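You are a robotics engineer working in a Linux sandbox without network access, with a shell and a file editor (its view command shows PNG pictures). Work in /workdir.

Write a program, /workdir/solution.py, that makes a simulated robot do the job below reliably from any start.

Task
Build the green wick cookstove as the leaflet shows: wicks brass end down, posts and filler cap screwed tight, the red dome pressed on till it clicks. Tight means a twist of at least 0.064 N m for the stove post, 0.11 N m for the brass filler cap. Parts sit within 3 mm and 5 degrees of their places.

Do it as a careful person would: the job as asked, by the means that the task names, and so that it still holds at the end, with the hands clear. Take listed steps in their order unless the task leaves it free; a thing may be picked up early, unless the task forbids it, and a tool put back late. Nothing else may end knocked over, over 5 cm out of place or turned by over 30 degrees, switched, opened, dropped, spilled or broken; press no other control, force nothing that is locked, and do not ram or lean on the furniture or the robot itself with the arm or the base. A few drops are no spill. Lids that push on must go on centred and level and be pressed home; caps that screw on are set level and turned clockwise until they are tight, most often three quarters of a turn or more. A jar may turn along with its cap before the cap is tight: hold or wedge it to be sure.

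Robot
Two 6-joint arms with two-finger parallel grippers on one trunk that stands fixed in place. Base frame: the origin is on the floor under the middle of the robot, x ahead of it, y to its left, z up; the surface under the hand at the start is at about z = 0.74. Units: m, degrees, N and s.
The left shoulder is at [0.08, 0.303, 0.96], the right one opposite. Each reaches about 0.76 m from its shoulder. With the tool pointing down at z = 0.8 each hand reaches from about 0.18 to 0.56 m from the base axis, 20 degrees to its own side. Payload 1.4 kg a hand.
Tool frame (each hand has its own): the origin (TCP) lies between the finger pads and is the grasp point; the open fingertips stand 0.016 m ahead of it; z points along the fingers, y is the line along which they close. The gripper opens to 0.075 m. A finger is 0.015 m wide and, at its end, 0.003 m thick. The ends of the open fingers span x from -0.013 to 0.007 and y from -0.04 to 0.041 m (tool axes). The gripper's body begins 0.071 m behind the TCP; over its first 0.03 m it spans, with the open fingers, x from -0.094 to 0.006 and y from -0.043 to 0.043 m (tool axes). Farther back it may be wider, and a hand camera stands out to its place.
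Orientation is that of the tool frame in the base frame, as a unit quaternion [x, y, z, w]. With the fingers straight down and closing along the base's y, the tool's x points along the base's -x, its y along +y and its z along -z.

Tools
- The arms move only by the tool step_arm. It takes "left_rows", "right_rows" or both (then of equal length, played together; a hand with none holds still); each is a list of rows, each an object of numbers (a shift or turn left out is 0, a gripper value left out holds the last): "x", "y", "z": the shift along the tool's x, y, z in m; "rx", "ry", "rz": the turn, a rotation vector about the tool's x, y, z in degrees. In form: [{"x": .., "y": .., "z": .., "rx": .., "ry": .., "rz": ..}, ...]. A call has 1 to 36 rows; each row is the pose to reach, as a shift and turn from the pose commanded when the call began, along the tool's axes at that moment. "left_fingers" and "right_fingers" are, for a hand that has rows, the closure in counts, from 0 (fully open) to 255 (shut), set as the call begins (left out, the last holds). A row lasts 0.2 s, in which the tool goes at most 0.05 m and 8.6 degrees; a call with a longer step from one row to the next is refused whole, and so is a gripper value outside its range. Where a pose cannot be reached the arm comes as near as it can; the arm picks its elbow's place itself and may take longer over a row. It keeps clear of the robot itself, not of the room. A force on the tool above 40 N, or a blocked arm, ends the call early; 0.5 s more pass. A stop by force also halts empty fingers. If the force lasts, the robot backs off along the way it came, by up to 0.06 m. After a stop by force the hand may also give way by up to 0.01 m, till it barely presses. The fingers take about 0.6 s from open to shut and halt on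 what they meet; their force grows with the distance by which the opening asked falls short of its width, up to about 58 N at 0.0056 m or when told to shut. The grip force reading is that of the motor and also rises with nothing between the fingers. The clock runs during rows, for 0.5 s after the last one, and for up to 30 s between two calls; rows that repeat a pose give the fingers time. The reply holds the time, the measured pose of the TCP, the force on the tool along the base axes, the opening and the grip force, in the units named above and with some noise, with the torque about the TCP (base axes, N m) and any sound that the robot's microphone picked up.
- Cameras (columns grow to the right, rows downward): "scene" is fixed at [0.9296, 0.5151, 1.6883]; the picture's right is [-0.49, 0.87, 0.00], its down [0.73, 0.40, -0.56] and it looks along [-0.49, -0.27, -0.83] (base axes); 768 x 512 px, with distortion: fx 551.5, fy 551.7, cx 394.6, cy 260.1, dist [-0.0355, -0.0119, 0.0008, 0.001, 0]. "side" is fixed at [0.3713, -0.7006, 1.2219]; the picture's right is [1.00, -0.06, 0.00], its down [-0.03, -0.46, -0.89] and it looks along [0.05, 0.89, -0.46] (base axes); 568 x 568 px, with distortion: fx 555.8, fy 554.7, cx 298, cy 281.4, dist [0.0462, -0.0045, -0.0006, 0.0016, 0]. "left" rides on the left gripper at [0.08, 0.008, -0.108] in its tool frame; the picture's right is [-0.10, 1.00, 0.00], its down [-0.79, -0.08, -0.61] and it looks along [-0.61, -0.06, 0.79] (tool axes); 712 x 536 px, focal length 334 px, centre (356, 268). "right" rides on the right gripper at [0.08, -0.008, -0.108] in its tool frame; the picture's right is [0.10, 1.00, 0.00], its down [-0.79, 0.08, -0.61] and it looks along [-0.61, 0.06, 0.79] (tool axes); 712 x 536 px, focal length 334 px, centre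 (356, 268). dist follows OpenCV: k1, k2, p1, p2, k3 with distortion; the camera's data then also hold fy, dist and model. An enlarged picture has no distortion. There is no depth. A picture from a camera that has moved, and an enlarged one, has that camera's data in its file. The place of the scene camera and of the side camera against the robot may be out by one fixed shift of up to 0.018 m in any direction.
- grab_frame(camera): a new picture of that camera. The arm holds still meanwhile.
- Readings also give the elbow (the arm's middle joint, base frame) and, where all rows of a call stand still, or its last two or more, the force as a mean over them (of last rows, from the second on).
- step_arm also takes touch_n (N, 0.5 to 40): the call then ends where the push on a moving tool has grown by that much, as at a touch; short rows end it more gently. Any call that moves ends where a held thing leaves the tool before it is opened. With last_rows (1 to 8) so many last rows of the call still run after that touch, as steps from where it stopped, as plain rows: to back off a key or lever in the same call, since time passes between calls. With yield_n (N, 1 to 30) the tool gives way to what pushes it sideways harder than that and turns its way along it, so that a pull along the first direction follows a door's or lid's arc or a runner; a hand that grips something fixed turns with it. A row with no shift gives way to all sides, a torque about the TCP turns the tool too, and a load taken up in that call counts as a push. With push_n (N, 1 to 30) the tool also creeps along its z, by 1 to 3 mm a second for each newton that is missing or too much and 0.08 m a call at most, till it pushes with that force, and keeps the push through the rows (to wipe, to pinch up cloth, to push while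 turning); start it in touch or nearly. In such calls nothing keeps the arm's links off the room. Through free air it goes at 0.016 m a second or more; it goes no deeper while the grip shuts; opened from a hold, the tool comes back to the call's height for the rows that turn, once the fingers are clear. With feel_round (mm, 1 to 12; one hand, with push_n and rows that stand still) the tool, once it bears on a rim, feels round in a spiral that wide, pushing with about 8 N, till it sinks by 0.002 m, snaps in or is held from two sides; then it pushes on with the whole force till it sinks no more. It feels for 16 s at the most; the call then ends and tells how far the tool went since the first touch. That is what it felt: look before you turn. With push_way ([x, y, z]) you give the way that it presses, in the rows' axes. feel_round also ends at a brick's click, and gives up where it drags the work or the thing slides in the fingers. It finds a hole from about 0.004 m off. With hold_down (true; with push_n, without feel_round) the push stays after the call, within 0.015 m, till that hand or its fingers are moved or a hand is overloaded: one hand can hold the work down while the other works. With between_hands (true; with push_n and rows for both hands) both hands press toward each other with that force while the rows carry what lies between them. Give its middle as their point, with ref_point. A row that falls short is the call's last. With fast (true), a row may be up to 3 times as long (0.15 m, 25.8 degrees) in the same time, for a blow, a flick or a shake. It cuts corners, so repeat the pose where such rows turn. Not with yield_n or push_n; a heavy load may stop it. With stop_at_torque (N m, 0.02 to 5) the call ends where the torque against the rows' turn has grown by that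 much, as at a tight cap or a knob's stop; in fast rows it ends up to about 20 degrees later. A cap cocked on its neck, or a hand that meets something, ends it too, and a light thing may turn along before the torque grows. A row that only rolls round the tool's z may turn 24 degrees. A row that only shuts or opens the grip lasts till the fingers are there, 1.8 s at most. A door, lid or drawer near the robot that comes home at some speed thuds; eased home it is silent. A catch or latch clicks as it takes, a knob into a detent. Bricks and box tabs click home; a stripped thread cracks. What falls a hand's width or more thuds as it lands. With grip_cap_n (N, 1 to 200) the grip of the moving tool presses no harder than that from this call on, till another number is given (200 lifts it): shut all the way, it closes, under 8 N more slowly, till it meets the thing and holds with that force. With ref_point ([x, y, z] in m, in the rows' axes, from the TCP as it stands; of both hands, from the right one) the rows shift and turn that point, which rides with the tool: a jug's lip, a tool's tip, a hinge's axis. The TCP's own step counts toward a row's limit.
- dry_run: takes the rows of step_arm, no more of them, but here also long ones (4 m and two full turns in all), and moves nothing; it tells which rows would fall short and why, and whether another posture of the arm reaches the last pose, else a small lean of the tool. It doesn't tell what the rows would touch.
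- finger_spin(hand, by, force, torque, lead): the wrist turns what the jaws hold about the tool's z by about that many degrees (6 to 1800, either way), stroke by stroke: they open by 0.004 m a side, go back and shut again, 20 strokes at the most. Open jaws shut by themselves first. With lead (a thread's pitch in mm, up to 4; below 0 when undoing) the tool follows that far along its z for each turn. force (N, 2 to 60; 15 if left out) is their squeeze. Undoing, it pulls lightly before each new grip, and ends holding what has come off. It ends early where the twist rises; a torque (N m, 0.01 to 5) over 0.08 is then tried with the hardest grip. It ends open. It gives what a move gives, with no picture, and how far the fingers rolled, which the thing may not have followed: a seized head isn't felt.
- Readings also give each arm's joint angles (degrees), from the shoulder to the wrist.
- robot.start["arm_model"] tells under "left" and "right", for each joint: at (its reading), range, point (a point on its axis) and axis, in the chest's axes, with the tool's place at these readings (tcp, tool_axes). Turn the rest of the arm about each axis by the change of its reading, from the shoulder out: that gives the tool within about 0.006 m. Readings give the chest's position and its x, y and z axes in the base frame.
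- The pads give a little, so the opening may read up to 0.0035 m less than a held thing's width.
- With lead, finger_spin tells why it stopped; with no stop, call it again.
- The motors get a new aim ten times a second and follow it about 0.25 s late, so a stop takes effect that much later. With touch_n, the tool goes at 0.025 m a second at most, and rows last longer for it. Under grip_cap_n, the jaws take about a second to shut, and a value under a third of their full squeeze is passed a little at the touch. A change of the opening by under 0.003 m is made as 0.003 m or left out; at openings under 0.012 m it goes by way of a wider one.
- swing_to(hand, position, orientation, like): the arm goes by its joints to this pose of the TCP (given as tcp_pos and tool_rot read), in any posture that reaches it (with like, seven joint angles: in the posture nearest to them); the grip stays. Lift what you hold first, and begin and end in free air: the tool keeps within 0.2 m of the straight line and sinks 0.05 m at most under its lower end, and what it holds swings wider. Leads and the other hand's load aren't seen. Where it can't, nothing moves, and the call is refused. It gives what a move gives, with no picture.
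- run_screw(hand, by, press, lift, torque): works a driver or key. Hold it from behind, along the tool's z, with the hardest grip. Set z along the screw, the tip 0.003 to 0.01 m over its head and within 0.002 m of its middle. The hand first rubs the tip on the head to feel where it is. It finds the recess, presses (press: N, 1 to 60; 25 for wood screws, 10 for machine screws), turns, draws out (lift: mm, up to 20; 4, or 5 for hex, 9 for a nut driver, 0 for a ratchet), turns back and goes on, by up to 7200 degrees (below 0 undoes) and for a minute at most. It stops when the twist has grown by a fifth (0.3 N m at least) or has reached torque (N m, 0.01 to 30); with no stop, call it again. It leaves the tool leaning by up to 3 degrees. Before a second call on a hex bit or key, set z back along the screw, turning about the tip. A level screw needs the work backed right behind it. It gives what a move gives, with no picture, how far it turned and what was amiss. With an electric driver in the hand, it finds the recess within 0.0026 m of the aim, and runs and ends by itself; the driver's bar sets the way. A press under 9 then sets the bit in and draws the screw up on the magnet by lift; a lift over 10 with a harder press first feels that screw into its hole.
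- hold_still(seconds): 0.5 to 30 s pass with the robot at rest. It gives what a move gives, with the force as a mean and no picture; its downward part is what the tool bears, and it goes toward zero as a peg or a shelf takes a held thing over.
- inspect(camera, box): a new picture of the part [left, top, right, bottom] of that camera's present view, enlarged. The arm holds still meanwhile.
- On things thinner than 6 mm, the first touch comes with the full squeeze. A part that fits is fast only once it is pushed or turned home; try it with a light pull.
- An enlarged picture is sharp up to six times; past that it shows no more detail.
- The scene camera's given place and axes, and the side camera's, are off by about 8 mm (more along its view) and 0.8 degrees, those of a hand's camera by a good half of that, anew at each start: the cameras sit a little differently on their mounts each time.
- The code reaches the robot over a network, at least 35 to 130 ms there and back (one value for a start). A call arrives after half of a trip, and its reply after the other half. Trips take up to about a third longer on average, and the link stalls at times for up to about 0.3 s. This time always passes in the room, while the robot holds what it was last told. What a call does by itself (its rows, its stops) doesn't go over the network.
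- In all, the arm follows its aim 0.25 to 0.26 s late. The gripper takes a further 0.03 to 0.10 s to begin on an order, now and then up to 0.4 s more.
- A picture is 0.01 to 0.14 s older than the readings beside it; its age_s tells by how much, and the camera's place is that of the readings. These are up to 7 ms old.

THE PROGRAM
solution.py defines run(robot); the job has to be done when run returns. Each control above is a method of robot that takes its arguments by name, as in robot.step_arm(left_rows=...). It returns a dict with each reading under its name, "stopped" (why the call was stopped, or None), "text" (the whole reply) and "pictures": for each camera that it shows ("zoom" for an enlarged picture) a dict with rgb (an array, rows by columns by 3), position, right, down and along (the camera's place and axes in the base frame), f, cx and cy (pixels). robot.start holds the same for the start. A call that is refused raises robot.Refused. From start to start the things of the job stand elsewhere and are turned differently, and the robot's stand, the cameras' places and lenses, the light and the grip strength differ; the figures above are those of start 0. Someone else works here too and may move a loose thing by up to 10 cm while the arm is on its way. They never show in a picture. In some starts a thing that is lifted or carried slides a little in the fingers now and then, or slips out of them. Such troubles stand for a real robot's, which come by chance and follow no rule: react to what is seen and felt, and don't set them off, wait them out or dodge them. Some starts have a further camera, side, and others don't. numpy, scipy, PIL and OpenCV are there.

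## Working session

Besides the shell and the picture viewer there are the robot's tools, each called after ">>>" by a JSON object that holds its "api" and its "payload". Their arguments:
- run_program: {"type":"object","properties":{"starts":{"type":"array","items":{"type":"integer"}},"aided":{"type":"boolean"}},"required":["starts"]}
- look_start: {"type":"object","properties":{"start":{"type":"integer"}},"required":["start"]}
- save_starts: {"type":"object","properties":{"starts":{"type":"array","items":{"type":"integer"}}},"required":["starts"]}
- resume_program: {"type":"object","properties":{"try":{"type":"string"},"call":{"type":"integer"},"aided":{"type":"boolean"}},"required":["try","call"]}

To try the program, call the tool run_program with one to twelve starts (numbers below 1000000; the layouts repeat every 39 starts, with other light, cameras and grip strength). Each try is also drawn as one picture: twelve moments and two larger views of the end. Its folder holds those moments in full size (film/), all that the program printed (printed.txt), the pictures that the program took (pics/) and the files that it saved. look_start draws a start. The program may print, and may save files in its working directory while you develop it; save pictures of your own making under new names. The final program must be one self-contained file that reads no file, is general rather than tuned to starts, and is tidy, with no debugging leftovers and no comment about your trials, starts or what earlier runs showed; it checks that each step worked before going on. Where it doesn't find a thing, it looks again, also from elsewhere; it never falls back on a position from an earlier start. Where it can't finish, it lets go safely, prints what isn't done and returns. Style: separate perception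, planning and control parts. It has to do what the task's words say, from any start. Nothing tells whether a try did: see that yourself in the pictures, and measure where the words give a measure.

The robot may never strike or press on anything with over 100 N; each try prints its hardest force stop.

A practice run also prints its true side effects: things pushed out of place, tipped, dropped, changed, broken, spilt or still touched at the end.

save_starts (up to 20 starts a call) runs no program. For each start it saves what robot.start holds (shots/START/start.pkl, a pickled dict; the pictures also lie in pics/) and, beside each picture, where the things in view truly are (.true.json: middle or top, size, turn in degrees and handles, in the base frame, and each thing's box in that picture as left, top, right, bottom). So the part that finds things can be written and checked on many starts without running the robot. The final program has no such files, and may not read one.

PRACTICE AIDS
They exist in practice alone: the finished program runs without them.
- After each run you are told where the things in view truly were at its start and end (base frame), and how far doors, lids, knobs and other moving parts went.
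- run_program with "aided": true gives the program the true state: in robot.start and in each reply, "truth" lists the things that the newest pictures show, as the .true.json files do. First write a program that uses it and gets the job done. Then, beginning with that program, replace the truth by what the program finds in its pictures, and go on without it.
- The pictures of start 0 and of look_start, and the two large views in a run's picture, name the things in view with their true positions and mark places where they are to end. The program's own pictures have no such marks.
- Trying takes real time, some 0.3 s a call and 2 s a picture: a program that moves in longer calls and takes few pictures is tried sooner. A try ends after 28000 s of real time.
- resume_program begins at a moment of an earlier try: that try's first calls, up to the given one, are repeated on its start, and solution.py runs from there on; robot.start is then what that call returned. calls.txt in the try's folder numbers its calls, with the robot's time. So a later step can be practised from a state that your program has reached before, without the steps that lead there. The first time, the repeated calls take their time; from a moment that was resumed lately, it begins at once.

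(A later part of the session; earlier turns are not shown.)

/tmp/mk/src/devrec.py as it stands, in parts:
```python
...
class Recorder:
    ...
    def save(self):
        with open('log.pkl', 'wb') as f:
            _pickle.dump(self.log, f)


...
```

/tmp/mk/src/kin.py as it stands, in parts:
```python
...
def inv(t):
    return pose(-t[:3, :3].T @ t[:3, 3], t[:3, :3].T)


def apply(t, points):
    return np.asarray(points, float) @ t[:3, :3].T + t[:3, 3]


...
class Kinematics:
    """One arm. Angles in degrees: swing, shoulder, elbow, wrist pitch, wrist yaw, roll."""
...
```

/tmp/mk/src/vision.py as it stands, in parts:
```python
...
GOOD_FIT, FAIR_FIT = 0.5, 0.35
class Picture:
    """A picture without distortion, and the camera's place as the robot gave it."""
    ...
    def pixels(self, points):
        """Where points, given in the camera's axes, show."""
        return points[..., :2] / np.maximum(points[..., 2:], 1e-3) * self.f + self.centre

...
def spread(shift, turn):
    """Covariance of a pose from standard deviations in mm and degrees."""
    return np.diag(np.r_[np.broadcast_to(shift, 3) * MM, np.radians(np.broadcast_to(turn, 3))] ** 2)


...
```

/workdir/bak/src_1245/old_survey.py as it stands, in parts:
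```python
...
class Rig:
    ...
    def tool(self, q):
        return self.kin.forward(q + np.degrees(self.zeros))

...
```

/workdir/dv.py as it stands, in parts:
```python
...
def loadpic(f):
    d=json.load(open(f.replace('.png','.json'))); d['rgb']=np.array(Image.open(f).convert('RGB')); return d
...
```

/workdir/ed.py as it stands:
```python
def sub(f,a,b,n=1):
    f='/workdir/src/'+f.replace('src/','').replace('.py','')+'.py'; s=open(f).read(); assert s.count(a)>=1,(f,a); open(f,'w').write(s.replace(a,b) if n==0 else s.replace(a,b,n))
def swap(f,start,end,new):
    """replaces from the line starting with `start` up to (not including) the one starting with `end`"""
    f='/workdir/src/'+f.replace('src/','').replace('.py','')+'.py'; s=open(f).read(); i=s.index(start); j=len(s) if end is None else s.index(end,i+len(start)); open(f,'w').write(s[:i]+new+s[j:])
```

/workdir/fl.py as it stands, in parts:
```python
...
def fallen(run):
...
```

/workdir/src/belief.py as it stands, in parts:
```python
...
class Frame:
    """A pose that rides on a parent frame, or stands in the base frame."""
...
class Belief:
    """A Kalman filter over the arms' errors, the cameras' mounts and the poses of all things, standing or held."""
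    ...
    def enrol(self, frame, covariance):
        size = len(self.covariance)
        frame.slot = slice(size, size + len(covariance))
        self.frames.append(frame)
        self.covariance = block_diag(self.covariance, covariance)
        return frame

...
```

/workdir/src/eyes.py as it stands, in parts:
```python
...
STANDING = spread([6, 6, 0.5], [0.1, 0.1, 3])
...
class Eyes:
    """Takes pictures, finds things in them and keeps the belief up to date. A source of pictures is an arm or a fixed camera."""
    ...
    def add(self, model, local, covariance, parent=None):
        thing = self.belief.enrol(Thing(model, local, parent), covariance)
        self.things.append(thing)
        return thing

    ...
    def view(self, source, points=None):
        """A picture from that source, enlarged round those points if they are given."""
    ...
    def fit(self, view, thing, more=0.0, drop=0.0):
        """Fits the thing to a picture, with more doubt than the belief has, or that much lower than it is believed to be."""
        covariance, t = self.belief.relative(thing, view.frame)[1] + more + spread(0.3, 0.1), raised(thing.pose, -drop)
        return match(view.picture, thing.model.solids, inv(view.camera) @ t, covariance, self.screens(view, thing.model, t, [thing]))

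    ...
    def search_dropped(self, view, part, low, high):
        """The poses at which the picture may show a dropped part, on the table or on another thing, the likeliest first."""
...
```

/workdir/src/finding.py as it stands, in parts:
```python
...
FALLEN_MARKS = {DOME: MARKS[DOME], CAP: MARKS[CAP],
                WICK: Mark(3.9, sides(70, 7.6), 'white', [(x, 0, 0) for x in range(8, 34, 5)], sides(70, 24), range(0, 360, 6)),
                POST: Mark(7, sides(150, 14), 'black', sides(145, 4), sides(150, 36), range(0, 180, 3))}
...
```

```bash
cd /workdir && cat fl.py; cat dv.py; cat mock.py; cat mk2.py; cat src/devrec.py; cat src/exp0.py src/exp26.py; cat mockall.sh
```

```text
from dv import *
def fallen(run):
    log=pickle.load(open(run+'/log.pkl','rb')); files={}; out=[]
    for f in glob.glob(run+'/pics/*.json'):
        d=json.load(open(f)); files[(tuple(d['position']),tuple(d['along']),d['f'],d['cx'],d['age_s'])]=f.replace('.json','.png')
    for n,k,r,p in log:
        if p:
            d=list(p.values())[0]; f=files.get((tuple(d['position']),tuple(d['along']),d['f'],d['cx'],d['age_s']))
        if n=='note' and k=='fallen': out.append(dict(r,file=f))
    return out
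if __name__=='__main__':
    ims=[]
    for run in sys.argv[1:]:
        for o in fallen(run):
            p=Picture(loadpic(o['file'])); u=p.pixels(apply(inv(o['camera']),np.r_[o['last'][:2,3],.75])).astype(int)
            im=np.pad(p.rgb,((200,200),(200,200),(0,0)))[u[1]+110:u[1]+290,u[0]+100:u[0]+300].copy()
            cv2.putText(im,'%d %s'%(o['n'],o['side'][0]),(2,12),0,.45,(255,255,0)); ims.append(im)
    w=8; ims+=[0*ims[0]]*(-len(ims)%w)
    Image.fromarray(np.vstack([np.hstack(ims[i:i+w]) for i in range(0,len(ims),w)])).save('v/m.png')
import sys; sys.path.insert(0,'/workdir/src')
import json,glob,pickle,cv2,numpy as np
from PIL import Image
from kin import *
np.set_printoptions(precision=4,suppress=True,linewidth=200)
def loadpic(f):
    d=json.load(open(f.replace('.png','.json'))); d['rgb']=np.array(Image.open(f).convert('RGB')); return d
def campose(d):
    A=np.array([d['right'],d['down'],d['along']]).T; u,_,v=np.linalg.svd(A); return pose(d['position'],u@v)
def proj(d,T,P):
    c=apply(inv(T),P); return c[...,:2]/c[...,2:]*d['f']+[d['cx'],d['cy']]
def holes(rgb):
    g=rgb.astype(np.float32); v=g.max(2)
    brass=((g[...,0]-g[...,2])>0.5*g[...,0])&(g[...,0]>70)
    n,lab,st,ce=cv2.connectedComponentsWithStats((v<50).astype(np.uint8))
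    out=[]
    for i in range(1,n):
        if 15<st[i,4]<3000:
            m=(lab==i).astype(np.uint8); ring=cv2.dilate(m,np.ones((5,5)))>cv2.dilate(m,np.ones((3,3)))
            if brass[ring].mean()>0.4: out.append((*ce[i],st[i,4]))
    return np.array(out)
def views(run):
    """(tag, side, q, picture) of each full hand picture of a survey"""
    log=pickle.load(open(run+'/log.pkl','rb')); out=[]
    files={}
    for f in glob.glob(run+'/pics/*.json'):
        d=json.load(open(f)); files[(tuple(d['position']),tuple(d['along']),d['f'],d['cx'],d['age_s'])]=f.replace('.json','.png')
    tag=None
    for name,kw,r,p in log:
        if name=='note':
            if kw=='view': tag=r
            continue
        if 'left_tcp_pos' in r: last=r
        for c,d in p.items():
            f=files.get((tuple(d['position']),tuple(d['along']),d['f'],d['cx'],d['age_s']))
            out.append(dict(tag=tag,cam=kw.get('camera'),kind=c,r=last,file=f,d=d))
    return out
from vision import *
def draw(pic,items,scale=1,rgb=None):
    im=cv2.resize(pic.rgb if rgb is None else rgb,None,fx=scale,fy=scale,interpolation=cv2.INTER_CUBIC)
    cols=[(255,0,255),(0,255,255),(255,255,0),(255,0,0)]
    for k,e in enumerate(items):
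        for u in pic.pixels(e.point)*scale:
            im[min(int(u[1]),im.shape[0]-1),min(int(u[0]),im.shape[1]-1)]=cols[k%4]
            if scale>1: cv2.circle(im,(int(u[0]),int(u[1])),1,cols[k%4],-1)
    return im
from mont import mont
def observed(run,name=None):
    """observe notes of a run, each with its picture file"""
    log=pickle.load(open(run+'/log.pkl','rb')); files={}; out=[]
    for f in glob.glob(run+'/pics/*.json'):
        d=json.load(open(f)); files[(tuple(d['position']),tuple(d['along']),d['f'],d['cx'],d['age_s'])]=f.replace('.json','.png')
    for n,k,r,p in log:
        if p:
            d=list(p.values())[0]; f=files.get((tuple(d['position']),tuple(d['along']),d['f'],d['cx'],d['age_s']))
        if n=='note' and k=='observe' and name in(None,r['name']): out.append(dict(r,file=f))
    return out
# offline kinematic mock: python mock.py START... (perfect perception; prints plans, troubles, collisions)
import sys,os,time,pickle,importlib.util,numpy as np
from build import build
src=build(); S=type(sys)('sol'); sys.modules['sol']=S
OUT=[]; VERB='-v' in sys.argv
def debug(tag,*a):
    if tag in('PLAN','TWIST','TROUBLE','TOW','STAGE','TOWED','HANDOVER') or (tag=='travel' and a[2] is None):
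        OUT.append((tag,)+a)
        if VERB: print(tag,*(a if tag!='travel' else (a[0].side,a[0].pose[:3,3],a[1][:3,3])),flush=True)
S.debug=debug; S.U=np.r_[[1e3]*3,[57.3]*3]
open('/tmp/mock_%d.py'%os.getpid(),'w').write(src)
exec(compile(src,'/tmp/mock_%d.py'%os.getpid(),'exec'),S.__dict__)
from sol import *
np.set_printoptions(precision=3,suppress=True,linewidth=200)
M={m.name:m for m in vars(S).values() if isinstance(m,Model)}
L=pickle.load(open('/workdir/v/layouts.pkl','rb'))
class Robot:
    Refused=KeyboardInterrupt
    def __init__(s):
        s.K={k:Kinematics(k) for k in('left','right')}; s.cmd={'left':pose([.3,.34,1.03],tool_axes(0,0)),'right':pose([.274,-.0075,.98],tool_axes(0,0))}
        s.w={k:.075 for k in s.K}; s.now=dict(s.cmd); s.fz=0; s.tz=0; s.job=None; s.seat=None; s.turned={}; s.rows=s.calls=s.pics=0; s.worst=[]
        s.start=s.reply(); s.start['pictures']={k:s.pic(k) for k in s.K}
    def pic(s,k,box=None):
        t=s.now[k]@s.K[k].camera_mount(); f,cx,cy=334,356,268
        if box is not None: z=712/(box[2]-box[0]); f,cx,cy=f*z,(cx-box[0])*z,(cy-box[1])*z
        return dict(rgb=np.zeros((536,712,3),np.uint8),f=f,cx=cx,cy=cy,position=t[:3,3],right=t[:3,0],down=t[:3,1],along=t[:3,2])
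    def reply(s,text='',stopped=None):
        r=dict(text=text,stopped=stopped)
        for k,K in s.K.items():
            q=K.inverse(s.now[k])[0]
            r.update({k+'_tcp_pos':s.now[k][:3,3],k+'_joint angles':[-K.sign*q[0],q[1],0,q[2],q[3],90+K.sign*q[4],K.sign*q[5]],k+'_grip_width':s.w[k],k+'_wrist_force':[0,0,s.fz],k+'_ft_torque':[0,0,s.tz]})
        return r
    def grab_frame(s,camera): s.pics+=1; return dict(pictures={camera:s.pic(camera)})
    def inspect(s,camera,box): s.pics+=1; return dict(pictures={'zoom':s.pic(camera,box)})
    def step_arm(s,**o):
        k='left' if 'left_rows' in o else 'right'; K=s.K[k]; cell=s.job.cell; A=next(a for a in cell.arms if a.side==k); s.calls+=1; s.rows+=len(o[k+'_rows'])+2.5
        if k+'_fingers' in o: s.w[k]=A.grip.thickness if o[k+'_fingers']==255 else .075*(1-o[k+'_fingers']/255)
        c0=last=s.cmd[k]; text=''; stopped=None; s.fz=s.tz=0
        gripped=[] if A.grip is None else [min([t for t in cell.eyes.things if A.grip in [GRIPS.get(t.model)]+HITCHES.get(t.model,[])],key=lambda t:np.linalg.norm(outline(t)-A.pose[:3,3],axis=1).min())]
        room=cell.room(gripped); B=cell.partner(A); bb=arm_balls(B.kin,B.pose,s.w[B.side])[::3]
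        assert 1<=len(o[k+'_rows'])<=36
        for w in o[k+'_rows']:
            t=nudge(c0,np.r_[[w['x'],w['y'],w['z']],np.radians([w['rx'],w['ry'],w['rz']])]); d=offset(last,t)
            assert np.linalg.norm(d[:3])<.05*(3 if o.get('fast') else 1) and np.degrees(np.linalg.norm(d[3:]))<8.6*(3 if o.get('fast') else 1),d
            q,sl=K.inverse(t)
            if sl<0 or np.any(q<K.LOW-2) or np.any(q>K.HIGH+2): text='out of reach'; OUT.append(('REACH',k,sl,q)); break
            last=t; ab=arm_balls(K,A.tool.at(q),s.w[k]); c=room.clearance(ab)
            if c<-0.001: OUT.append(('HIT',k,round(c*1e3,1),t[:3,3])); S.debug('HIT',k,t)
            c=(np.linalg.norm(ab[::3,None,:3]-bb[:,:3],axis=2)-ab[::3,3:]-bb[:,3]).min()
            if c<0.01: OUT.append(('ARMS',k,round(c*1e3,1)))
        s.cmd[k]=s.now[k]=last
        if A.load is not None and s.seat is not None:
            aside,h,_=s.seat.miss(A.tool.at(K.inverse(last)[0])@A.load.local)
            if aside<.004 and h<s.seat.rest: s.fz=(s.seat.rest-h)*1000; s.now[k]=raised(last,s.seat.rest-h); text='snap' if s.fz>4.2 else ''
        if A.load is None and A.grip is not None and gripped[0].model in THREADS:
            p=gripped[0]; s.turned[p]=s.turned.get(p,0)-np.degrees(rotvec(last[:3,:3]@c0[:3,:3].T)[2])
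            if s.turned[p]>THREADS[p.model][1]: s.tz=.3; p.local[2,3]=p.seat.local[2,3]
        return s.reply(text,stopped)
def survey(cell):
    l=L[cell.robot.n]; cell.tank=cell.eyes.add(TANK,l['tank'].copy(),STANDING)
    for m in cell.LOOSE: cell.enrol(m,l[m.name].copy())
    cell.layout=Layout(cell.eyes.things)
    for a in cell.arms[::-1]: cell.park(a)
def observe(eyes,views,thing,widely=False):
    n=max(len(visible_edges(v.picture,thing.model.solids,inv(v.camera)@thing.pose,eyes.screens(v,thing.model,thing.pose,[thing]))) for v in views)
    return Fit(thing.pose,score=.8*(n>=15),count=n)
def hunt(cell,model,spots,apart=(),**o):
    for arm in sorted(cell.arms,key=lambda arm:(arm.load is not None,np.linalg.norm(spots[0]-arm.kin.base))):
        if cell.face(arm,spots[0],0.38,lean=20): break
    return standing(next(t for t in apart if t.model is model).pose)
place=Fitter.place
def placing(f,arm,seat):
    f.cell.robot.seat=seat
    try: return place(f,arm,seat)
    finally: f.cell.robot.seat=None
Arm.loaded=lambda a,t,p,f:a.as_read(raised(t,f[2]/1e4))
Eyes.follow_slide=lambda *a:None
Cell.survey=survey; Eyes.observe=observe; Cell.hunt=hunt; Fitter.place=placing
def start(i):
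    r=Robot(); r.n=i%39; r.job=j=Job(r); OUT.clear()
    if i>=39:
        g=np.random.default_rng(i)
        for a in j.cell.arms:
            e=g.multivariate_normal(np.zeros(15),a.tool.covariance())*.8; e[6:12]=0; a.tool.correct(e)
    return j
def report(i,j,t0):
    r=j.cell.robot; t=j.cell.tank.pose; s=[]
    plans={}
    for o in OUT:
        if o[0]=='PLAN': plans[o[1]]=max(plans.get(o[1],0),o[4]) if o[1]=='wick' else (plans[o[1]]+'/' if o[1] in plans else '')+o[2][0].upper()+str(o[4])
    print('%2d'%i,'(%d)'%(i%39),'done',len(j.done),'tank %.0f %.0f %.0f in %.0f'%(t[0,3]*1e3,t[1,3]*1e3,bearing(t[:3,0]),j.cell.layout.inset(t[None,:2,3])[0]*1e3),
      'tow',''.join(o[1][0]+str(o[4]) for o in OUT if o[0]=='TOW'),'HANDOVER'*any(o[0]=='HANDOVER' for o in OUT),'stage',''.join(o[1].split()[-1][0] for o in OUT if o[0]=='STAGE'),
      'lean',' '.join('%s%s'%(k.split()[0][0] if 'sleeve' in k else k.split()[-1][:2],v) for k,v in plans.items()),
      'twist',' '.join('%d/%d%s'%(o[3],o[5],'!'*bool(o[6])) for o in OUT if o[0]=='TWIST'),'calls %d pics %d %.0fs cpu %.0f'%(r.calls,r.pics,r.rows*.2,time.time()-t0),flush=True)
    bad=[o for o in OUT if o[0] in('TROUBLE','HIT','ARMS','REACH')]; seen={}
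    for o in bad: seen.setdefault((o[0],str(o[1])),[]).append(o)
    for k,v in seen.items(): print('     ',len(v),'x',*min(v,key=lambda o:o[2] if len(o)>2 else 0),flush=True)
if __name__=='__main__':
    for i in [int(a) for a in sys.argv[1:] if a[0]!='-']:
        t0=time.time(); j=start(i)
        if '-a' in sys.argv: j.assemble=lambda:0
        j.run(); report(i,j,t0)
import sys; sys.argv=sys.argv[:1]
from mock import *
import mock
def msave(j,path):
    class P(pickle.Pickler):
        def persistent_id(self,o):
            if isinstance(o,Model): return 'm:'+o.name
            if isinstance(o,Grip): return next(('g:'+m.name for m,g in GRIPS.items() if g is o),None)
    P(open(path,'wb')).dump(j)
def mload(path):
    class Un(pickle.Unpickler):
        def persistent_load(self,k): return M[k[2:]] if k[0]=='m' else GRIPS[M[k[2:]]]
    return Un(open(path,'rb')).load()
def upto_ring(i):
    j=start(i)
    j.cell.survey(); j.seats={m:seats_on(j.cell.tank,m) for m in ASSEMBLY}
    j.if_possible(j.arrange)
    j.to_do=lambda:[m for m,(p,_,_) in ASSEMBLY.items() for _ in p][len(j.done):-1]
    j.assemble(); del j.to_do
    msave(j,'/tmp/j%d.pkl'%i); return j
import pickle as _pickle, time as _time, traceback as _tb
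np.set_printoptions(precision=2, suppress=True, linewidth=220)
U = np.r_[[1e3] * 3, [57.3] * 3]
REC = None
T0 = _time.time()
_DEV = open('dev.txt', 'w')


def dev(*a):
    print(*a, file=_DEV, flush=True)


class Recorder:
    """Development only: logs every call."""
    def __init__(self, robot):
        global REC
        REC = self
        self._r = robot
        self.start = robot.start
        self.Refused = robot.Refused
        self.log = []
        self.n = 0
        self.truth = robot.start.get('truth', [])
        with open('start.pkl', 'wb') as f: _pickle.dump(robot.start, f)

    def __getattr__(self, name):
        if name.startswith('_'): raise AttributeError(name)
        f = getattr(self._r, name)
        def call(**kw):
            r = f(**kw)
            self.n += 1
            self.truth = r.get('truth', self.truth)
            self.log.append((name, kw, {k: v for k, v in r.items() if k != 'pictures'},
                             {c: {k: v for k, v in p.items() if k != 'rgb'} for c, p in r.get('pictures', {}).items()}))
            return r
        return call

    def note(self, tag, data):
        self.log.append(('note', tag, data, None))

    def save(self):
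        with open('log.pkl', 'wb') as f:
            _pickle.dump(self.log, f)


def extra(A):
    return [l for l in A.text.split('\n') if not l.startswith(('left_', 'right_', 'chest', 'clock', 'left joints', 'right joints'))]


def debug(tag, *a):
    n = '[%d %.0f %.0f]' % (REC.n, _time.process_time(), _time.time() - T0) if REC else ''
    if tag == 'observe':
        thing, view, fit = a
        t = inv(view.camera) @ thing.pose
        dev(n, 'obs', thing.model.name, 'fix' if view.frame.parent is None else 'own' if thing.parent is view.frame.parent else 'L' if view.frame.parent.kin.sign > 0 else 'R', 'f%.0f' % view.picture.f, '%.2f/%.2f n%d' % (fit.score, fit.ends, fit.count), offset(t, fit.pose) * U)
        if REC: REC.note('observe', dict(n=REC.n, name=thing.model.name, expect=t, fit=fit.pose, score=fit.score, camera=view.camera, screens=[s[1] for s in view.screens]))
    elif tag == 'fingers':
        dev(n, 'fingers %.2f' % a[2].score, a[2].pose[:3, 3] * 1e3)
    elif tag == 'search':
        dev(n, 'search', a[0].name, ' | '.join('%.2f %.2f (%.0f %.0f)' % (o[0], r[1], *r[2][:2, 3] * 1e3) for o, r in zip(a[1], a[2])))
    elif tag == 'travel':
        if a[2] is None:
            dev(n, 'NO ROUTE', a[0].side, a[0].pose[:3, 3], a[1][:3, 3])
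            if REC: checkpoint('noroute', (a[3], a[0], a[1]), 'nr_')
    elif tag == 'arm':
        A, t = a[1], a[2] if len(a) > 2 else None
        dev(n, a[0], 'w%.1f' % (A.width * 1e3), 'F', A.force, 'T', A.torque, '' if t is None else np.r_[A.pose[:3, 3] - t[:3, 3], rotvec(A.pose[:3, :3] @ t[:3, :3].T)] * U, A.stopped or '', extra(A) or '')
    elif tag == 'rel':
        A, seat = a[1], a[2]; p = A.load.pose
        dev(n, a[0], 'miss', np.r_[p[:3, 3] - seat.pose[:3, 3], p[:2, 2]] * U[:5], 'F', A.force, 'w%.1f' % (A.width * 1e3), (A.stopped or '')[:60], extra(A) or '')
    elif tag == 'exception':
        dev(n, 'EXCEPTION', _tb.format_exc())
    elif tag == 'checkpoint':
        if REC: checkpoint(a[0], a[1])
    elif tag == 'truth':
        if REC and REC.truth: dev(n, 'truth', [(t['name'], t['centre'], t['yaw'], t['tilt']) for t in REC.truth if 'tank' in t['name'] or a[0].split()[-1] in t['name'] and t['centre'][2] > 0.79 and a[0] != 'wick'])
    else:
        dev(n, tag, *a)


def checkpoint(name, state, stem='ck_'):
    """Development only: saves the program's state, to resume from this call."""
    class P(_pickle.Pickler):
        def persistent_id(self, o):
            if o is REC: return 'robot'
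            if isinstance(o, Model): return 'model:' + o.name
            if isinstance(o, Grip): return 'grip:' + next(m.name for m, g in GRIPS.items() if g is o)
            if isinstance(o, type) and globals().get(o.__name__) is o and o.__module__ == Cell.__module__: return 'class:' + o.__name__
    with open(stem + '%d.pkl' % REC.n, 'wb') as f: P(f).dump((REC.n, state))
    dev('CHECKPOINT', name, REC.n)


def restore(path):
    models = {m.name: m for m in globals().values() if isinstance(m, Model)}
    class Un(_pickle.Unpickler):
        def persistent_load(self, k):
            return REC if k == 'robot' else models[k[6:]] if k[:6] == 'model:' else GRIPS[models[k[5:]]] if k[:5] == 'grip:' else globals()[k[6:]]
    n, state = Un(open(path, 'rb')).load()
    if REC: REC.n = n
    return state
def run(robot):
    robot = Recorder(robot)
    try:
        test(robot)
    except Exception:
        _tb.print_exc(file=__import__('sys').stdout)
    finally:
        robot.save()


def test(robot):
    Job(robot).run()
def test(robot):
    job = Job(robot); cell, f = job.cell, job.fitter
    cell.survey()
    job.layout = Layout(cell.eyes.things)
    job.seats = {model: seats_on(cell.tank, model) for model in ASSEMBLY}
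    debug('checkpoint', 'arrange', job)
    rnd = np.random.default_rng(int(cell.tank.pose[0, 3] * 1e3))
    for model in (DOME, CAP, WICK, WICK, SPREADER, WICK, WICK, POST):
        try:
            part, seat = job.next_pair(model)
            arm = f.pick(part, Seat(None, part.pose, rise=80))
            way = unit((cell.tank.pose[:3, 3] - arm.pose[:3, 3]) * [1, 1, 0]) * rnd.uniform(0, 0.04)
            goal = pose(way) @ arm.mover().column(arm.pose, arm.pose[2, 3] + 0.1)
            arm.go(blend(arm.pose, goal, 0.15))
            last = part.pose
            arm.load = arm.grip = None
            arm.go(goal, opening=GRIPS[model].opening, grip_cap_n=200, pace=0.03)
            dev('DROPPED', model.name, last[:3, 3], extra(arm))
            f.belief.attach(part, None)
            cell.eyes.things.remove(part)
            spot = np.r_[last[:2, 3], TABLE]
            for a, wish in ((arm, dict(lean=10)), (arm, dict(lean=25, veer=45)), (cell.partner(arm), dict(lean=20))):
                if cell.face(a, spot, 0.3, **wish):
                    view = cell.eyes.view(a)
                    REC.note('fallen', dict(n=REC.n, name=model.name, camera=view.camera, last=last, truth=REC.truth, arms=[(x.side, x.pose, x.width, x.tool.q) for x in cell.arms], side=a.side,
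                                            things=[(o.model.name, o.pose) for o in cell.eyes.things]))
            cell.park(cell.partner(arm))
        except Trouble as e:
            dev('FAILED', e)
            job.clear_hands()
export OMP_NUM_THREADS=1 OPENBLAS_NUM_THREADS=1
echo "$@" | tr ' ' '\n' | xargs -P2 -I{} sh -c 'python mock.py {} > /tmp/mk_{}.txt 2>&1'
for i in "$@"; do sed 's/Not done.*//' /tmp/mk_$i.txt | tail -8; done
```

```bash
cd /workdir && cat src/belief.py; sed -n 95,200p src/vision.py
```

```text
from vision import *
from scipy.linalg import block_diag


class Frame:
    """A pose that rides on a parent frame, or stands in the base frame."""

    def __init__(self, local, parent=None):
        self.local, self.parent, self.slot = local, parent, None

    @property
    def pose(self):
        return self.local if self.parent is None else self.parent.pose @ self.local

    def twists(self, size):
        """How the frame moves in the base frame with each of the unknowns."""
        twists = np.zeros((6, size)) if self.parent is None else self.parent.twists(size)
        twists[:, self.slot] += carry(self.pose)
        return twists

    def correct(self, step):
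        self.local = nudge(self.local, step)


class Thing(Frame):
    def __init__(self, model, local, parent=None):
        super().__init__(local, parent)
        self.model, self.seat, self.home = model, None, None

    @property
    def fallen(self):
        return self.parent is None and self.pose[2, 2] < 0.9

    def rides_on(self, other):
        return self is other or isinstance(self.parent, Thing) and self.parent.rides_on(other)


class Tool:
    """An arm's tool frame. The joints read wrong by a lasting error and by one that changes as they turn (degrees), and by
    as much as shifts the tool a fixed way (m). That shift about makes up for the lasting error in the arm's rest posture.
    The whole arm is also tilted a little about its shoulder."""
    LASTING = np.array([0.6, 0.6, 0.6, 2.5, 2.5, 2.5])
    PASSING = np.array([0.1, 0.17, 0.2, 0.3, 0.22, 0.22])
    MEMORY = np.array([0.5, 25.0, 30.0, 30.0, 10.0, 10.0])
    REST = np.array([0.0, 10.0, 100.0, 70.0, 0.0, 0.0])

    def __init__(self, kin, q):
        self.kin, self.q, self.slot = kin, q, None
        self.lasting, self.passing, self.shift = np.zeros(6), np.zeros(6), np.zeros(3)
        self.pose = self.at(q)

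    def covariance(self):
        """What is known of the errors beforehand."""
        causes = np.diag(np.r_[self.LASTING, self.PASSING, [2.5 * MM] * 3])
        causes[12:, :6] = -self.kin.rates(self.REST)[:, :3].T * np.radians(self.LASTING)
        return causes @ causes.T

    def drift(self, q):
        return self.kin.shifting(q) @ self.shift

    def joints(self, q):
        """The true joint angles at these readings."""
        return q + self.lasting + self.passing + self.drift(q)

    def at(self, q):
        return self.kin.tilt @ self.kin.forward(self.joints(q))

    def reading(self, t):
        """The joints' readings when the tool truly is at t, or as near to it as they can come."""
        goal, tried = pose(-self.shift) @ inv(self.kin.tilt) @ t, []
        for _ in range(4):
            q, slack = self.kin.inverse(goal)
            q -= self.lasting + self.passing
            miss = offset(self.at(q), t)
            tried.append((np.linalg.norm(miss[:3]) if slack > 0.002 else np.inf, q))
            goal = nudge(goal, miss)
        return min(tried, key=lambda option: option[0])[1]

    def twists(self, size):
        points, axes, _ = self.kin.frames(self.joints(self.q))
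        joints = np.radians(np.c_[np.cross(points, axes), axes].T)
        twists = np.zeros((6, size))
        twists[:, self.slot] = np.c_[joints, joints, joints @ self.kin.shifting(self.q)]
        return twists

    def correct(self, step):
        self.lasting, self.passing, self.shift = self.lasting + step[:6], self.passing + step[6:12], self.shift + step[12:]
        self.pose = self.at(self.q)


class Belief:
    """A Kalman filter over the arms' errors, the cameras' mounts and the poses of all things, standing or held."""

    def __init__(self):
        self.frames, self.covariance = [], np.zeros((0, 0))

    def enrol(self, frame, covariance):
        size = len(self.covariance)
        frame.slot = slice(size, size + len(covariance))
        self.frames.append(frame)
        self.covariance = block_diag(self.covariance, covariance)
        return frame

    def rates(self, frame, against):
        """How the frame's pose against another frame (None: the base) changes with the unknowns, in its own axes."""
        size = len(self.covariance)
        return carry(inv(frame.pose)) @ (frame.twists(size) - (0 if against is None else against.twists(size)))

    def relative(self, frame, against):
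        """The frame's pose in the axes of another, and its covariance."""
        rates = self.rates(frame, against)
        return inv(against.pose) @ frame.pose, rates @ self.covariance @ rates.T

    def sight(self, camera, frame, fit, floor):
        """Takes in a picture's fit, trusting it no further than the covariance floor."""
        temper = np.linalg.inv(np.eye(6) + fit.information @ floor)
        information, pull = temper @ fit.information, temper @ fit.pull
        total = np.zeros(len(self.covariance))
        for _ in range(3):
            rates = self.rates(frame, camera)
            miss = offset(fit.pose, inv(camera.pose) @ frame.pose) - rates @ total
            gain = self.covariance @ rates.T @ np.linalg.inv(np.eye(6) + information @ rates @ self.covariance @ rates.T)
            step = gain @ (pull - information @ miss) - total
            total += step
            for f in self.frames:
                f.correct(step[f.slot])
        self.covariance -= gain @ information @ rates @ self.covariance
        self.covariance = (self.covariance + self.covariance.T) / 2

    def moved(self, tool, q):
        """The arm's joints have turned to these readings."""
        kept = np.exp(-np.abs(q - tool.q) / tool.MEMORY)
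        slot = slice(tool.slot.start + 6, tool.slot.start + 12)
        self.covariance[slot] *= kept[:, None]
        self.covariance[:, slot] *= kept
        self.covariance[slot, slot] += np.diag(tool.PASSING ** 2 * (1 - kept ** 2))
        tool.q, tool.passing = q, tool.passing * kept
        tool.pose = tool.at(q)

    def loosen(self, frame, covariance):
        """The frame may have moved by that much."""
        self.covariance[frame.slot, frame.slot] += covariance

    def attach(self, frame, parent):
        """The frame stays where it is and rides on that parent from now on."""
        rates = self.rates(frame, parent)
        self.covariance[frame.slot] = rates @ self.covariance
        self.covariance[:, frame.slot] = self.covariance @ rates.T
        frame.local, frame.parent = frame.pose if parent is None else inv(parent.pose) @ frame.pose, parent

    def reset(self, frame, local, parent, covariance):
        """Forgets all that was known of the frame."""
        self.covariance[frame.slot] = 0
        self.covariance[:, frame.slot] = 0
        self.loosen(frame, covariance)
        frame.local, frame.parent = local, parent
    p = edges.point
    push = np.c_[normal, -np.sum(normal * p[:, :2], axis=1) / p[:, 2]] * (picture.f / p[:, 2:])
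    return np.c_[push @ t[:3, :3], np.cross(p - t[:3, 3], push) @ t[:3, :3]]


def edge_candidates(picture, edges, reach, count=4):
    """The offsets of the strongest steps along each normal, and how much each is to be believed."""
    c = picture.contrast(edges, reach)
    before, mid, after = c[:, :-2], c[:, 1:-1], c[:, 2:]
    peak = np.where((mid >= before) & (mid > after) & (mid > 1.5), mid, 0)
    best = np.argsort(-peak, axis=1)[:, :count]
    place = np.arange(-reach, reach + 1) + 0.5 * (before - after) / np.minimum(before - 2 * mid + after, -1e-6)
    strength = np.take_along_axis(peak, best, 1)
    return np.where(strength > 0, np.take_along_axis(place, best, 1), 0), strength ** 2 / (strength ** 2 + 5.0 ** 2)


class Fit:
    """A thing's pose in the camera's axes, what the picture alone tells of it, and how well the edges agree (0 to 1): all of them
    (score), and those that tell the thing's height (ends), if any show."""

    def __init__(self, t, information=np.zeros((6, 6)), pull=np.zeros(6), score=0.0, count=0, ends=np.nan):
        self.pose, self.information, self.pull, self.score, self.count, self.ends = t, information, pull, score, count, ends
        self.good = score > GOOD_FIT


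def refine(picture, solids, start, covariance, others=(), blur=(4.0, 2.5, 1.5, 1.0, 0.7), prior=None):
    """Pulls a model's edges onto the picture's, trusting ever nearer edges only. The outline may show a little too wide,
    and more so at the top than at the foot or the other way round. A black outline's width varies most."""
    t, prior = start, start if prior is None else prior
    facet = 0.15 * MM * picture.f / np.linalg.norm(start[:3, 3])
    for width in np.hypot(blur, 0.6 * facet):
        edges = visible_edges(picture, solids, t, others)
        if len(edges) < 8:
            return Fit(start)
        black = np.mean(np.all(edges.step == DARK, axis=1)) ** 2
        belief = block_diag(np.linalg.inv(covariance), (0.2 + facet / 3 + 0.8 * black) ** -2, (0.25 + 0.8 * black) ** -2)
        place, trust = edge_candidates(picture, edges, int(np.ceil(2.5 * width)) + 1)
        height = edges.point @ t[:3, 2]
        rates = np.c_[edge_rates(picture, edges, picture.normals(edges), t), np.ones(len(edges)), (height - height.mean()) / (height.std() + 0.01)]
        share = edges.weight / (0.8 * width) ** 2 * min(1.0, 120.0 / len(edges))
        step, away = np.zeros(8), np.r_[offset(prior, t), 0, 0]
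        for _ in range(6):
            miss = place - (rates @ step)[:, None]
            near = trust * np.exp(-0.5 * (miss / width) ** 2)
            weight = near / (near.sum(axis=1, keepdims=True) + 0.15) * share[:, None]
            normal = rates.T @ (rates * weight.sum(axis=1)[:, None])
            step = np.linalg.solve(normal + belief, rates.T @ np.sum(weight * place, axis=1) - belief @ away)
        t = nudge(t, step[:6])
    agreement = (trust * np.exp(-0.5 * miss ** 2 / (1.2 ** 2 + facet ** 2))).max(axis=1)
    level = edges.weight * np.abs(rates[:, 2]) * edges.point[:, 2] / picture.f
    score, ends = np.average(agreement, weights=edges.weight), np.average(agreement, weights=level) if level.sum() > 1 else np.nan
    information = normal[:6, :6] - normal[:6, 6:] @ np.linalg.solve((normal + belief)[6:, 6:], normal[6:, :6])
    return Fit(t, information, (belief @ (away + step))[:6], score, len(edges), ends)


def step_size(picture, spots, normal, step, stride, image=None):
    """How clearly (0 to 1) the picture steps across these spots."""
    inward = picture.sample(spots - stride * normal, image) - picture.sample(spots + stride * normal, image)
    grey = inward.mean(axis=-1, keepdims=True)
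    size = np.sqrt(np.sum(grey ** 2 + 4 * (inward - grey) ** 2, axis=-1) / 3)
    size *= np.where(np.sum(inward * step, axis=-1) < 0, 0.2, 1.0) * picture.inside(spots)
    return size / (size + 15)


def slide(picture, edges, t, reach, keep=2):
    """The poses, swung about the camera by up to reach pixels, at which the model's edges lie best on the picture's."""
    edges = edges[::len(edges) // 250 + 1]
    stride = max(1.5, reach / 24)
    grid = np.arange(-reach, reach + 0.1, stride)
    shifts = np.stack(np.meshgrid(grid, grid), axis=-1)
    at = picture.pixels(edges.point)
    soft = cv2.GaussianBlur(picture.smooth, (0, 0), 0.7 * stride)
    total = (step_size(picture, at + shifts[:, :, None], picture.normals(edges), edges.step, stride, soft) @ edges.weight).astype(np.float32)
    peaks = np.argwhere(total == cv2.dilate(total, np.ones((5, 5))))
    peaks = peaks[np.argsort(-total[tuple(peaks.T)])[:keep]]
    middle = at.mean(axis=0)
    return [pose(axes=rot(np.cross(unit(picture.rays(middle)), unit(picture.rays(middle + shifts[tuple(p)]))))) @ t for p in peaks]


def match(picture, solids, t, covariance, others=()):
    """The best fit of a model that is expected at pose t, give or take the covariance. Right there a fair fit is good enough."""
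    edges = visible_edges(picture, solids, t, others)
    if len(edges) < 8:
        return Fit(t)
    rates = edge_rates(picture, edges, picture.normals(edges), t)
    doubt = np.percentile(np.sqrt(np.sum(rates @ covariance * rates, axis=1)), 80)
    starts = [t] + (slide(picture, edges, t, min(3 * doubt + 3, 140)) if doubt > 1.5 else [])
    widest = np.clip(doubt / 2, 2.5, 9.0)
    blur = np.geomspace(widest, 0.7, int(np.log(widest / 0.7) / 0.42) + 1)
    surprise = lambda fit: offset(t, fit.pose) @ np.linalg.solve(covariance, offset(t, fit.pose))
    best = max((refine(picture, solids, start, 2 * covariance, others, blur, t) for start in starts), key=lambda fit: fit.score - 0.004 * surprise(fit))
    best.good |= best.score > FAIR_FIT and surprise(best) < 9
    return best


def best_turns(picture, details, t, turns, others=()):
    """The turns of a thing about its axis, best first, by how well its details lie on the picture's edges."""
    def clarity(turn):
        edges = visible_edges(picture, details, t @ pose(axes=rot_z(turn)), others, gap=3.0)
        return np.sum(edges.weight * (step_size(picture, picture.pixels(edges.point), picture.normals(edges), edges.step, 1.8) - 0.3))
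    return sorted(turns, key=clarity, reverse=True)
```

```bash
cd /workdir && cat > t80.py <<'E'
from fl import *
from eyes import *
import eyes as EY, builtins, time
M={m.name:m for m in vars(EY).values() if isinstance(m,Model)}
LOG=[]
builtins.debug=lambda *a:LOG.append(a)
class A: pass
def setup(o):
    b=Belief(); E=Eyes(b,[])
    for n,t in o['things']: E.add(M[n],t,STANDING)
    part=E.add(M[o['name']],o['last'],STANDING)
    arms=[]
    for side,t,w,q in o['arms']:
        a=A(); a.side,a.pose,a.width,a.kin=side,t,w,Kinematics(side); a.tool=A(); a.tool.q=q; arms.append(a)
    src=next(a for a in arms if a.side==o['side'])
    E.arms=arms; src.camera=b.enrol(Frame(o['camera']),spread(1,.1)); pic=Picture(loadpic(o['file'])); src.lens=pic; src.picture=lambda box:pic
    return E,part,src
if __name__=='__main__':
  for run in sys.argv[1:]:
    for o in fallen(run):
        if M[o['name']] not in FALLEN_MARKS: continue
        E,part,src=setup(o); t0=time.time(); view=E.view(src); spot=o['last'][:2,3]
        LOG.clear(); r=E.search_dropped(view,part,spot-.22,spot+.22)
        tr=[(np.array(t['centre'])*1e3,t['tilt']) for t in o['truth'] if o['name'].split()[-1] in t['name'] and 'block' not in t['name'] and (t['tilt']>8 or o['name'] not in('wick','post'))]
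        print(o['n'],o['name'],o['side'],'%.1fs'%(time.time()-t0),[(m,(p*1e3).round()) for m,p in LOG[-1][2]][:4],'truth',tr,'last',(spot*1e3).round())
E
python t80.py runs/038_start4 runs/038_start19
```

```text
50 red dome right 0.4s [(np.float64(0.68), array([565., -98., 740.]))] truth [] last [563. -96.]Traceback (most recent call last):
  File "/workdir/t80.py", line 23, in <module>
    LOG.clear(); r=E.search_dropped(view,part,spot-.22,spot+.22)
                   ~~~~~~~~~~~~~~~~^^^^^^^^^^^^^^^^^^^^^^^^^^^^^
  File "/workdir/src/eyes.py", line 198, in search_dropped
    rated += [(fit.score * likeness ** 0.5, t)] * (fit.score > FAIR_FIT and fit.count > 8)
             ~~~~~~~~~~~~~~~~~~~~~~~~~~~~~~~~~~~^~~~~~~~~~~~~~~~~~~~~~~~~~~~~~~~~~~~~~~~~~
TypeError: can't multiply sequence by non-int of type 'numpy.bool'
```

```bash
cd /workdir && python - <<'E'
from ed import *
sub('eyes',"""                    rated += [(fit.score * likeness ** 0.5, t)] * (fit.score > FAIR_FIT and fit.count > 8)""","""                    if fit.score > FAIR_FIT and fit.count > 8:
                        rated.append((fit.score * likeness ** 0.5, t))""")
E
sed -i 's/\[(m,(p\*1e3).round())/[(float(m),(p*1e3).round().tolist())/; s/(np.array(t\[.centre.\])\*1e3,t/((np.array(t["centre"])*1e3).round().tolist(),t/' t80.py; python t80.py runs/038_start4 runs/038_start19; grep -n "_FIT" src/vision.py | head -3
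```

```text
50 red dome right 0.4s [(0.68, [565.0, -98.0, 740.0])] truth [] last [563. -96.]
52 red dome right 0.5s [(0.71, [561.0, -96.0, 740.0])] truth [] last [563. -96.]
54 red dome left 0.5s [(0.68, [569.0, -104.0, 740.0]), (0.28, [507.0, -52.0, 796.0]), (0.16, [455.0, -128.0, 740.0])] truth [] last [563. -96.]
69 filler cap right 0.4s [(0.72, [463.0, -142.0, 740.0]), (0.18, [427.0, -212.0, 780.0]), (0.11, [553.0, -102.0, 740.0])] truth [] last [ 463. -140.]
71 filler cap right 0.6s [(0.69, [463.0, -142.0, 740.0]), (0.17, [561.0, 26.0, 841.0]), (0.17, [395.0, -218.0, 780.0]), (0.16, [427.0, -228.0, 780.0])] truth [] last [ 463. -140.]
73 filler cap left 0.6s [(0.76, [467.0, -146.0, 740.0]), (0.73, [447.0, -126.0, 740.0]), (0.2, [425.0, -192.0, 740.0]), (0.18, [389.0, -188.0, 740.0])] truth [] last [ 463. -140.]
88 wick left 1.0s [(0.31, [551.0, 202.0, 744.0]), (0.27, [416.0, 257.0, 780.0]), (0.23, [292.0, 457.0, 744.0])] truth [] last [375. 346.]
90 wick left 0.9s [(0.27, [291.0, 369.0, 744.0]), (0.24, [297.0, 407.0, 744.0]), (0.2, [303.0, 527.0, 744.0])] truth [] last [375. 346.]
92 wick right 0.9s [(0.24, [305.0, 363.0, 744.0]), (0.24, [297.0, 391.0, 744.0]), (0.21, [295.0, 235.0, 744.0])] truth [] last [375. 346.]
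107 wick left 0.9s [(0.29, [536.0, 116.0, 845.0])] truth [([384.0, 338.0, 780.0], 90)] last [388. 304.]
109 wick left 0.9s [(0.52, [440.0, 448.0, 744.0]), (0.26, [302.0, 406.0, 744.0])] truth [([384.0, 338.0, 780.0], 90)] last [388. 304.]
111 wick right 0.8s [(0.41, [529.0, 130.0, 800.0]), (0.26, [292.0, 375.0, 744.0])] truth [([384.0, 338.0, 780.0], 90)] last [388. 304.]
145 wick left 1.1s [(0.3, [575.0, 78.0, 845.0]), (0.28, [512.0, 112.0, 845.0])] truth [([384.0, 338.0, 780.0], 90)] last [398. 273.]
147 wick left 1.0s [(0.26, [296.0, 394.0, 744.0]), (0.26, [540.0, 491.0, 744.0]), (0.23, [305.0, 387.0, 744.0])] truth [([384.0, 338.0, 780.0], 90)] last [398. 273.]
149 wick right 1.0s [(0.43, [549.0, 99.0, 845.0]), (0.37, [368.0, 336.0, 780.0]), (0.27, [294.0, 350.0, 744.0])] truth [([384.0, 338.0, 780.0], 90)] last [398. 273.]
164 wick left 1.1s [(0.39, [510.0, 4.0, 845.0]), (0.25, [506.0, 114.0, 845.0])] truth [([384.0, 338.0, 780.0], 90)] last [404. 241.]
166 wick left 1.1s [(0.35, [560.0, 19.0, 845.0]), (0.3, [465.0, 62.0, 845.0]), (0.28, [550.0, 97.0, 845.0]), (0.28, [296.0, 396.0, 744.0])] truth [([384.0, 338.0, 780.0], 90)] last [404. 241.]
168 wick right 1.1s [(0.45, [547.0, 95.0, 845.0]), (0.32, [472.0, 11.0, 845.0]), (0.24, [297.0, 344.0, 744.0])] truth [([384.0, 338.0, 780.0], 90)] last [404. 241.]
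184 post right 1.3s [(0.2, [569.0, -114.0, 747.0]), (0.2, [542.0, -116.0, 747.0]), (0.19, [302.0, -226.0, 747.0]), (0.17, [548.0, -214.0, 747.0])] truth [([184.0, -289.0, 9.0], 92)] last [ 416. -268.]
186 post right 1.3s [(0.26, [693.0, -360.0, 747.0])] truth [([152.0, -307.0, 7.0], 90)] last [ 416. -268.]
188 post left 1.6s [(0.46, [304.0, -368.0, 747.0]), (0.4, [302.0, -566.0, 747.0]), (0.39, [663.0, -377.0, 747.0]), (0.3, [647.0, -363.0, 747.0])] truth [([152.0, -307.0, 7.0], 90)] last [ 416. -268.]
45 red dome right 0.4s [(0.6, [385.0, -91.0, 740.0]), (0.13, [527.0, -37.0, 841.0])] truth [] last [389. -89.]
47 red dome right 0.4s [(0.43, [391.0, -87.0, 740.0]), (0.12, [303.0, -191.0, 740.0])] truth [] last [389. -89.]
49 red dome left 0.5s [(0.71, [389.0, -97.0, 740.0]), (0.66, [383.0, -77.0, 740.0])] truth [] last [389. -89.]
64 filler cap right 0.5s [(0.69, [453.0, -165.0, 740.0]), (0.15, [465.0, 15.0, 796.0])] truth [] last [ 453. -163.]
66 filler cap right 0.6s [(0.62, [451.0, -163.0, 740.0]), (0.2, [391.0, -251.0, 780.0]), (0.15, [387.0, -97.0, 740.0]), (0.14, [387.0, -185.0, 780.0])] truth [] last [ 453. -163.]
68 filler cap left 0.5s [(0.77, [457.0, -167.0, 740.0]), (0.74, [439.0, -149.0, 740.0]), (0.19, [351.0, -161.0, 740.0])] truth [] last [ 453. -163.]
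83 wick left 0.7s [] truth [] last [395. 319.]
85 wick left 1.0s [(0.5, [475.0, 333.0, 744.0]), (0.26, [297.0, 356.0, 744.0]), (0.24, [306.0, 492.0, 744.0]), (0.22, [378.0, 324.0, 780.0])] truth [] last [395. 319.]
87 wick right 0.9s [(0.37, [426.0, 373.0, 744.0]), (0.29, [306.0, 336.0, 744.0]), (0.28, [293.0, 382.0, 744.0])] truth [] last [395. 319.]
102 wick left 0.9s [(0.25, [544.0, 97.0, 845.0])] truth [] last [404. 282.]
104 wick left 1.0s [(0.39, [416.0, 364.0, 744.0])] truth [] last [404. 282.]
106 wick right 0.8s [(0.3, [300.0, 283.0, 744.0]), (0.29, [286.0, 321.0, 744.0])] truth [] last [404. 282.]
140 wick left 1.1s [(0.33, [585.0, 68.0, 845.0]), (0.29, [492.0, 52.0, 845.0]), (0.28, [453.0, 351.0, 780.0]), (0.2, [549.0, 407.0, 744.0])] truth [] last [413. 249.]
142 wick left 1.0s [(0.51, [424.0, 369.0, 744.0]), (0.49, [472.0, 359.0, 780.0]), (0.24, [556.0, 77.0, 845.0])] truth [] last [413. 249.]
144 wick right 0.9s [(0.36, [287.0, 316.0, 744.0])] truth [] last [413. 249.]
159 wick left 0.9s [(0.45, [412.0, 320.0, 780.0]), (0.38, [472.0, 424.0, 744.0])] truth [([422.0, 346.0, 800.0], 36)] last [431. 325.]
161 wick left 1.2s [(0.53, [472.0, 280.0, 744.0]), (0.43, [432.0, 258.0, 780.0]), (0.43, [477.0, 426.0, 744.0]), (0.42, [427.0, 292.0, 780.0])] truth [([422.0, 346.0, 800.0], 36)] last [431. 325.]
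163 wick right 0.9s [(0.35, [393.0, 313.0, 780.0]), (0.31, [309.0, 323.0, 744.0]), (0.29, [299.0, 360.0, 744.0])] truth [([422.0, 346.0, 800.0], 36)] last [431. 325.]
182 post right 1.1s [(0.67, [365.0, -475.0, 747.0]), (0.21, [618.0, -319.0, 747.0])] truth [] last [ 375. -276.]
184 post right 1.1s [(0.49, [285.0, -138.0, 747.0]), (0.3, [187.0, -296.0, 747.0])] truth [] last [ 375. -276.]
186 post left 1.2s [(0.62, [353.0, -471.0, 747.0]), (0.61, [366.0, -497.0, 747.0]), (0.34, [297.0, -316.0, 747.0]), (0.31, [301.0, -427.0, 747.0])] truth [] last [ 375. -276.]
5:GOOD_FIT, FAIR_FIT = 0.5, 0.35
117:        self.good = score > GOOD_FIT
186:    best.good |= best.score > FAIR_FIT and surprise(best) < 9
```

```bash
cd /workdir && cat > t81.py <<'E'
from fl import *
ims=[]
for run,ns in (('runs/038_start4',(107,109,111,145,147,149)),('runs/038_start19',(159,161,163,182,184,186))):
    for o in fallen(run):
        if o['n'] in ns:
            p=Picture(loadpic(o['file'])); at=np.r_[o['last'][:2,3],.76]
            if run[-1]=='4': at=np.array([.384,.338,.78])
            if o['name']=='post': at=np.array([.36,-.475,.747])
            u=p.pixels(apply(inv(o['camera']),at)).astype(int)
            im=np.pad(p.rgb,((400,400),(400,400),(0,0)))[u[1]+300:u[1]+500,u[0]+280:u[0]+520].copy()
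            im=cv2.resize(im,None,fx=1.6,fy=1.6,interpolation=cv2.INTER_CUBIC)
            cv2.putText(im,'%d %s'%(o['n'],o['side'][0]),(2,12),0,.45,(255,255,0)); ims.append(im)
w=3
Image.fromarray(np.vstack([np.hstack(ims[i:i+w]) for i in range(0,len(ims),w)])).save('v/m.png')
E
python t81.py
```

```text
(no output)
```

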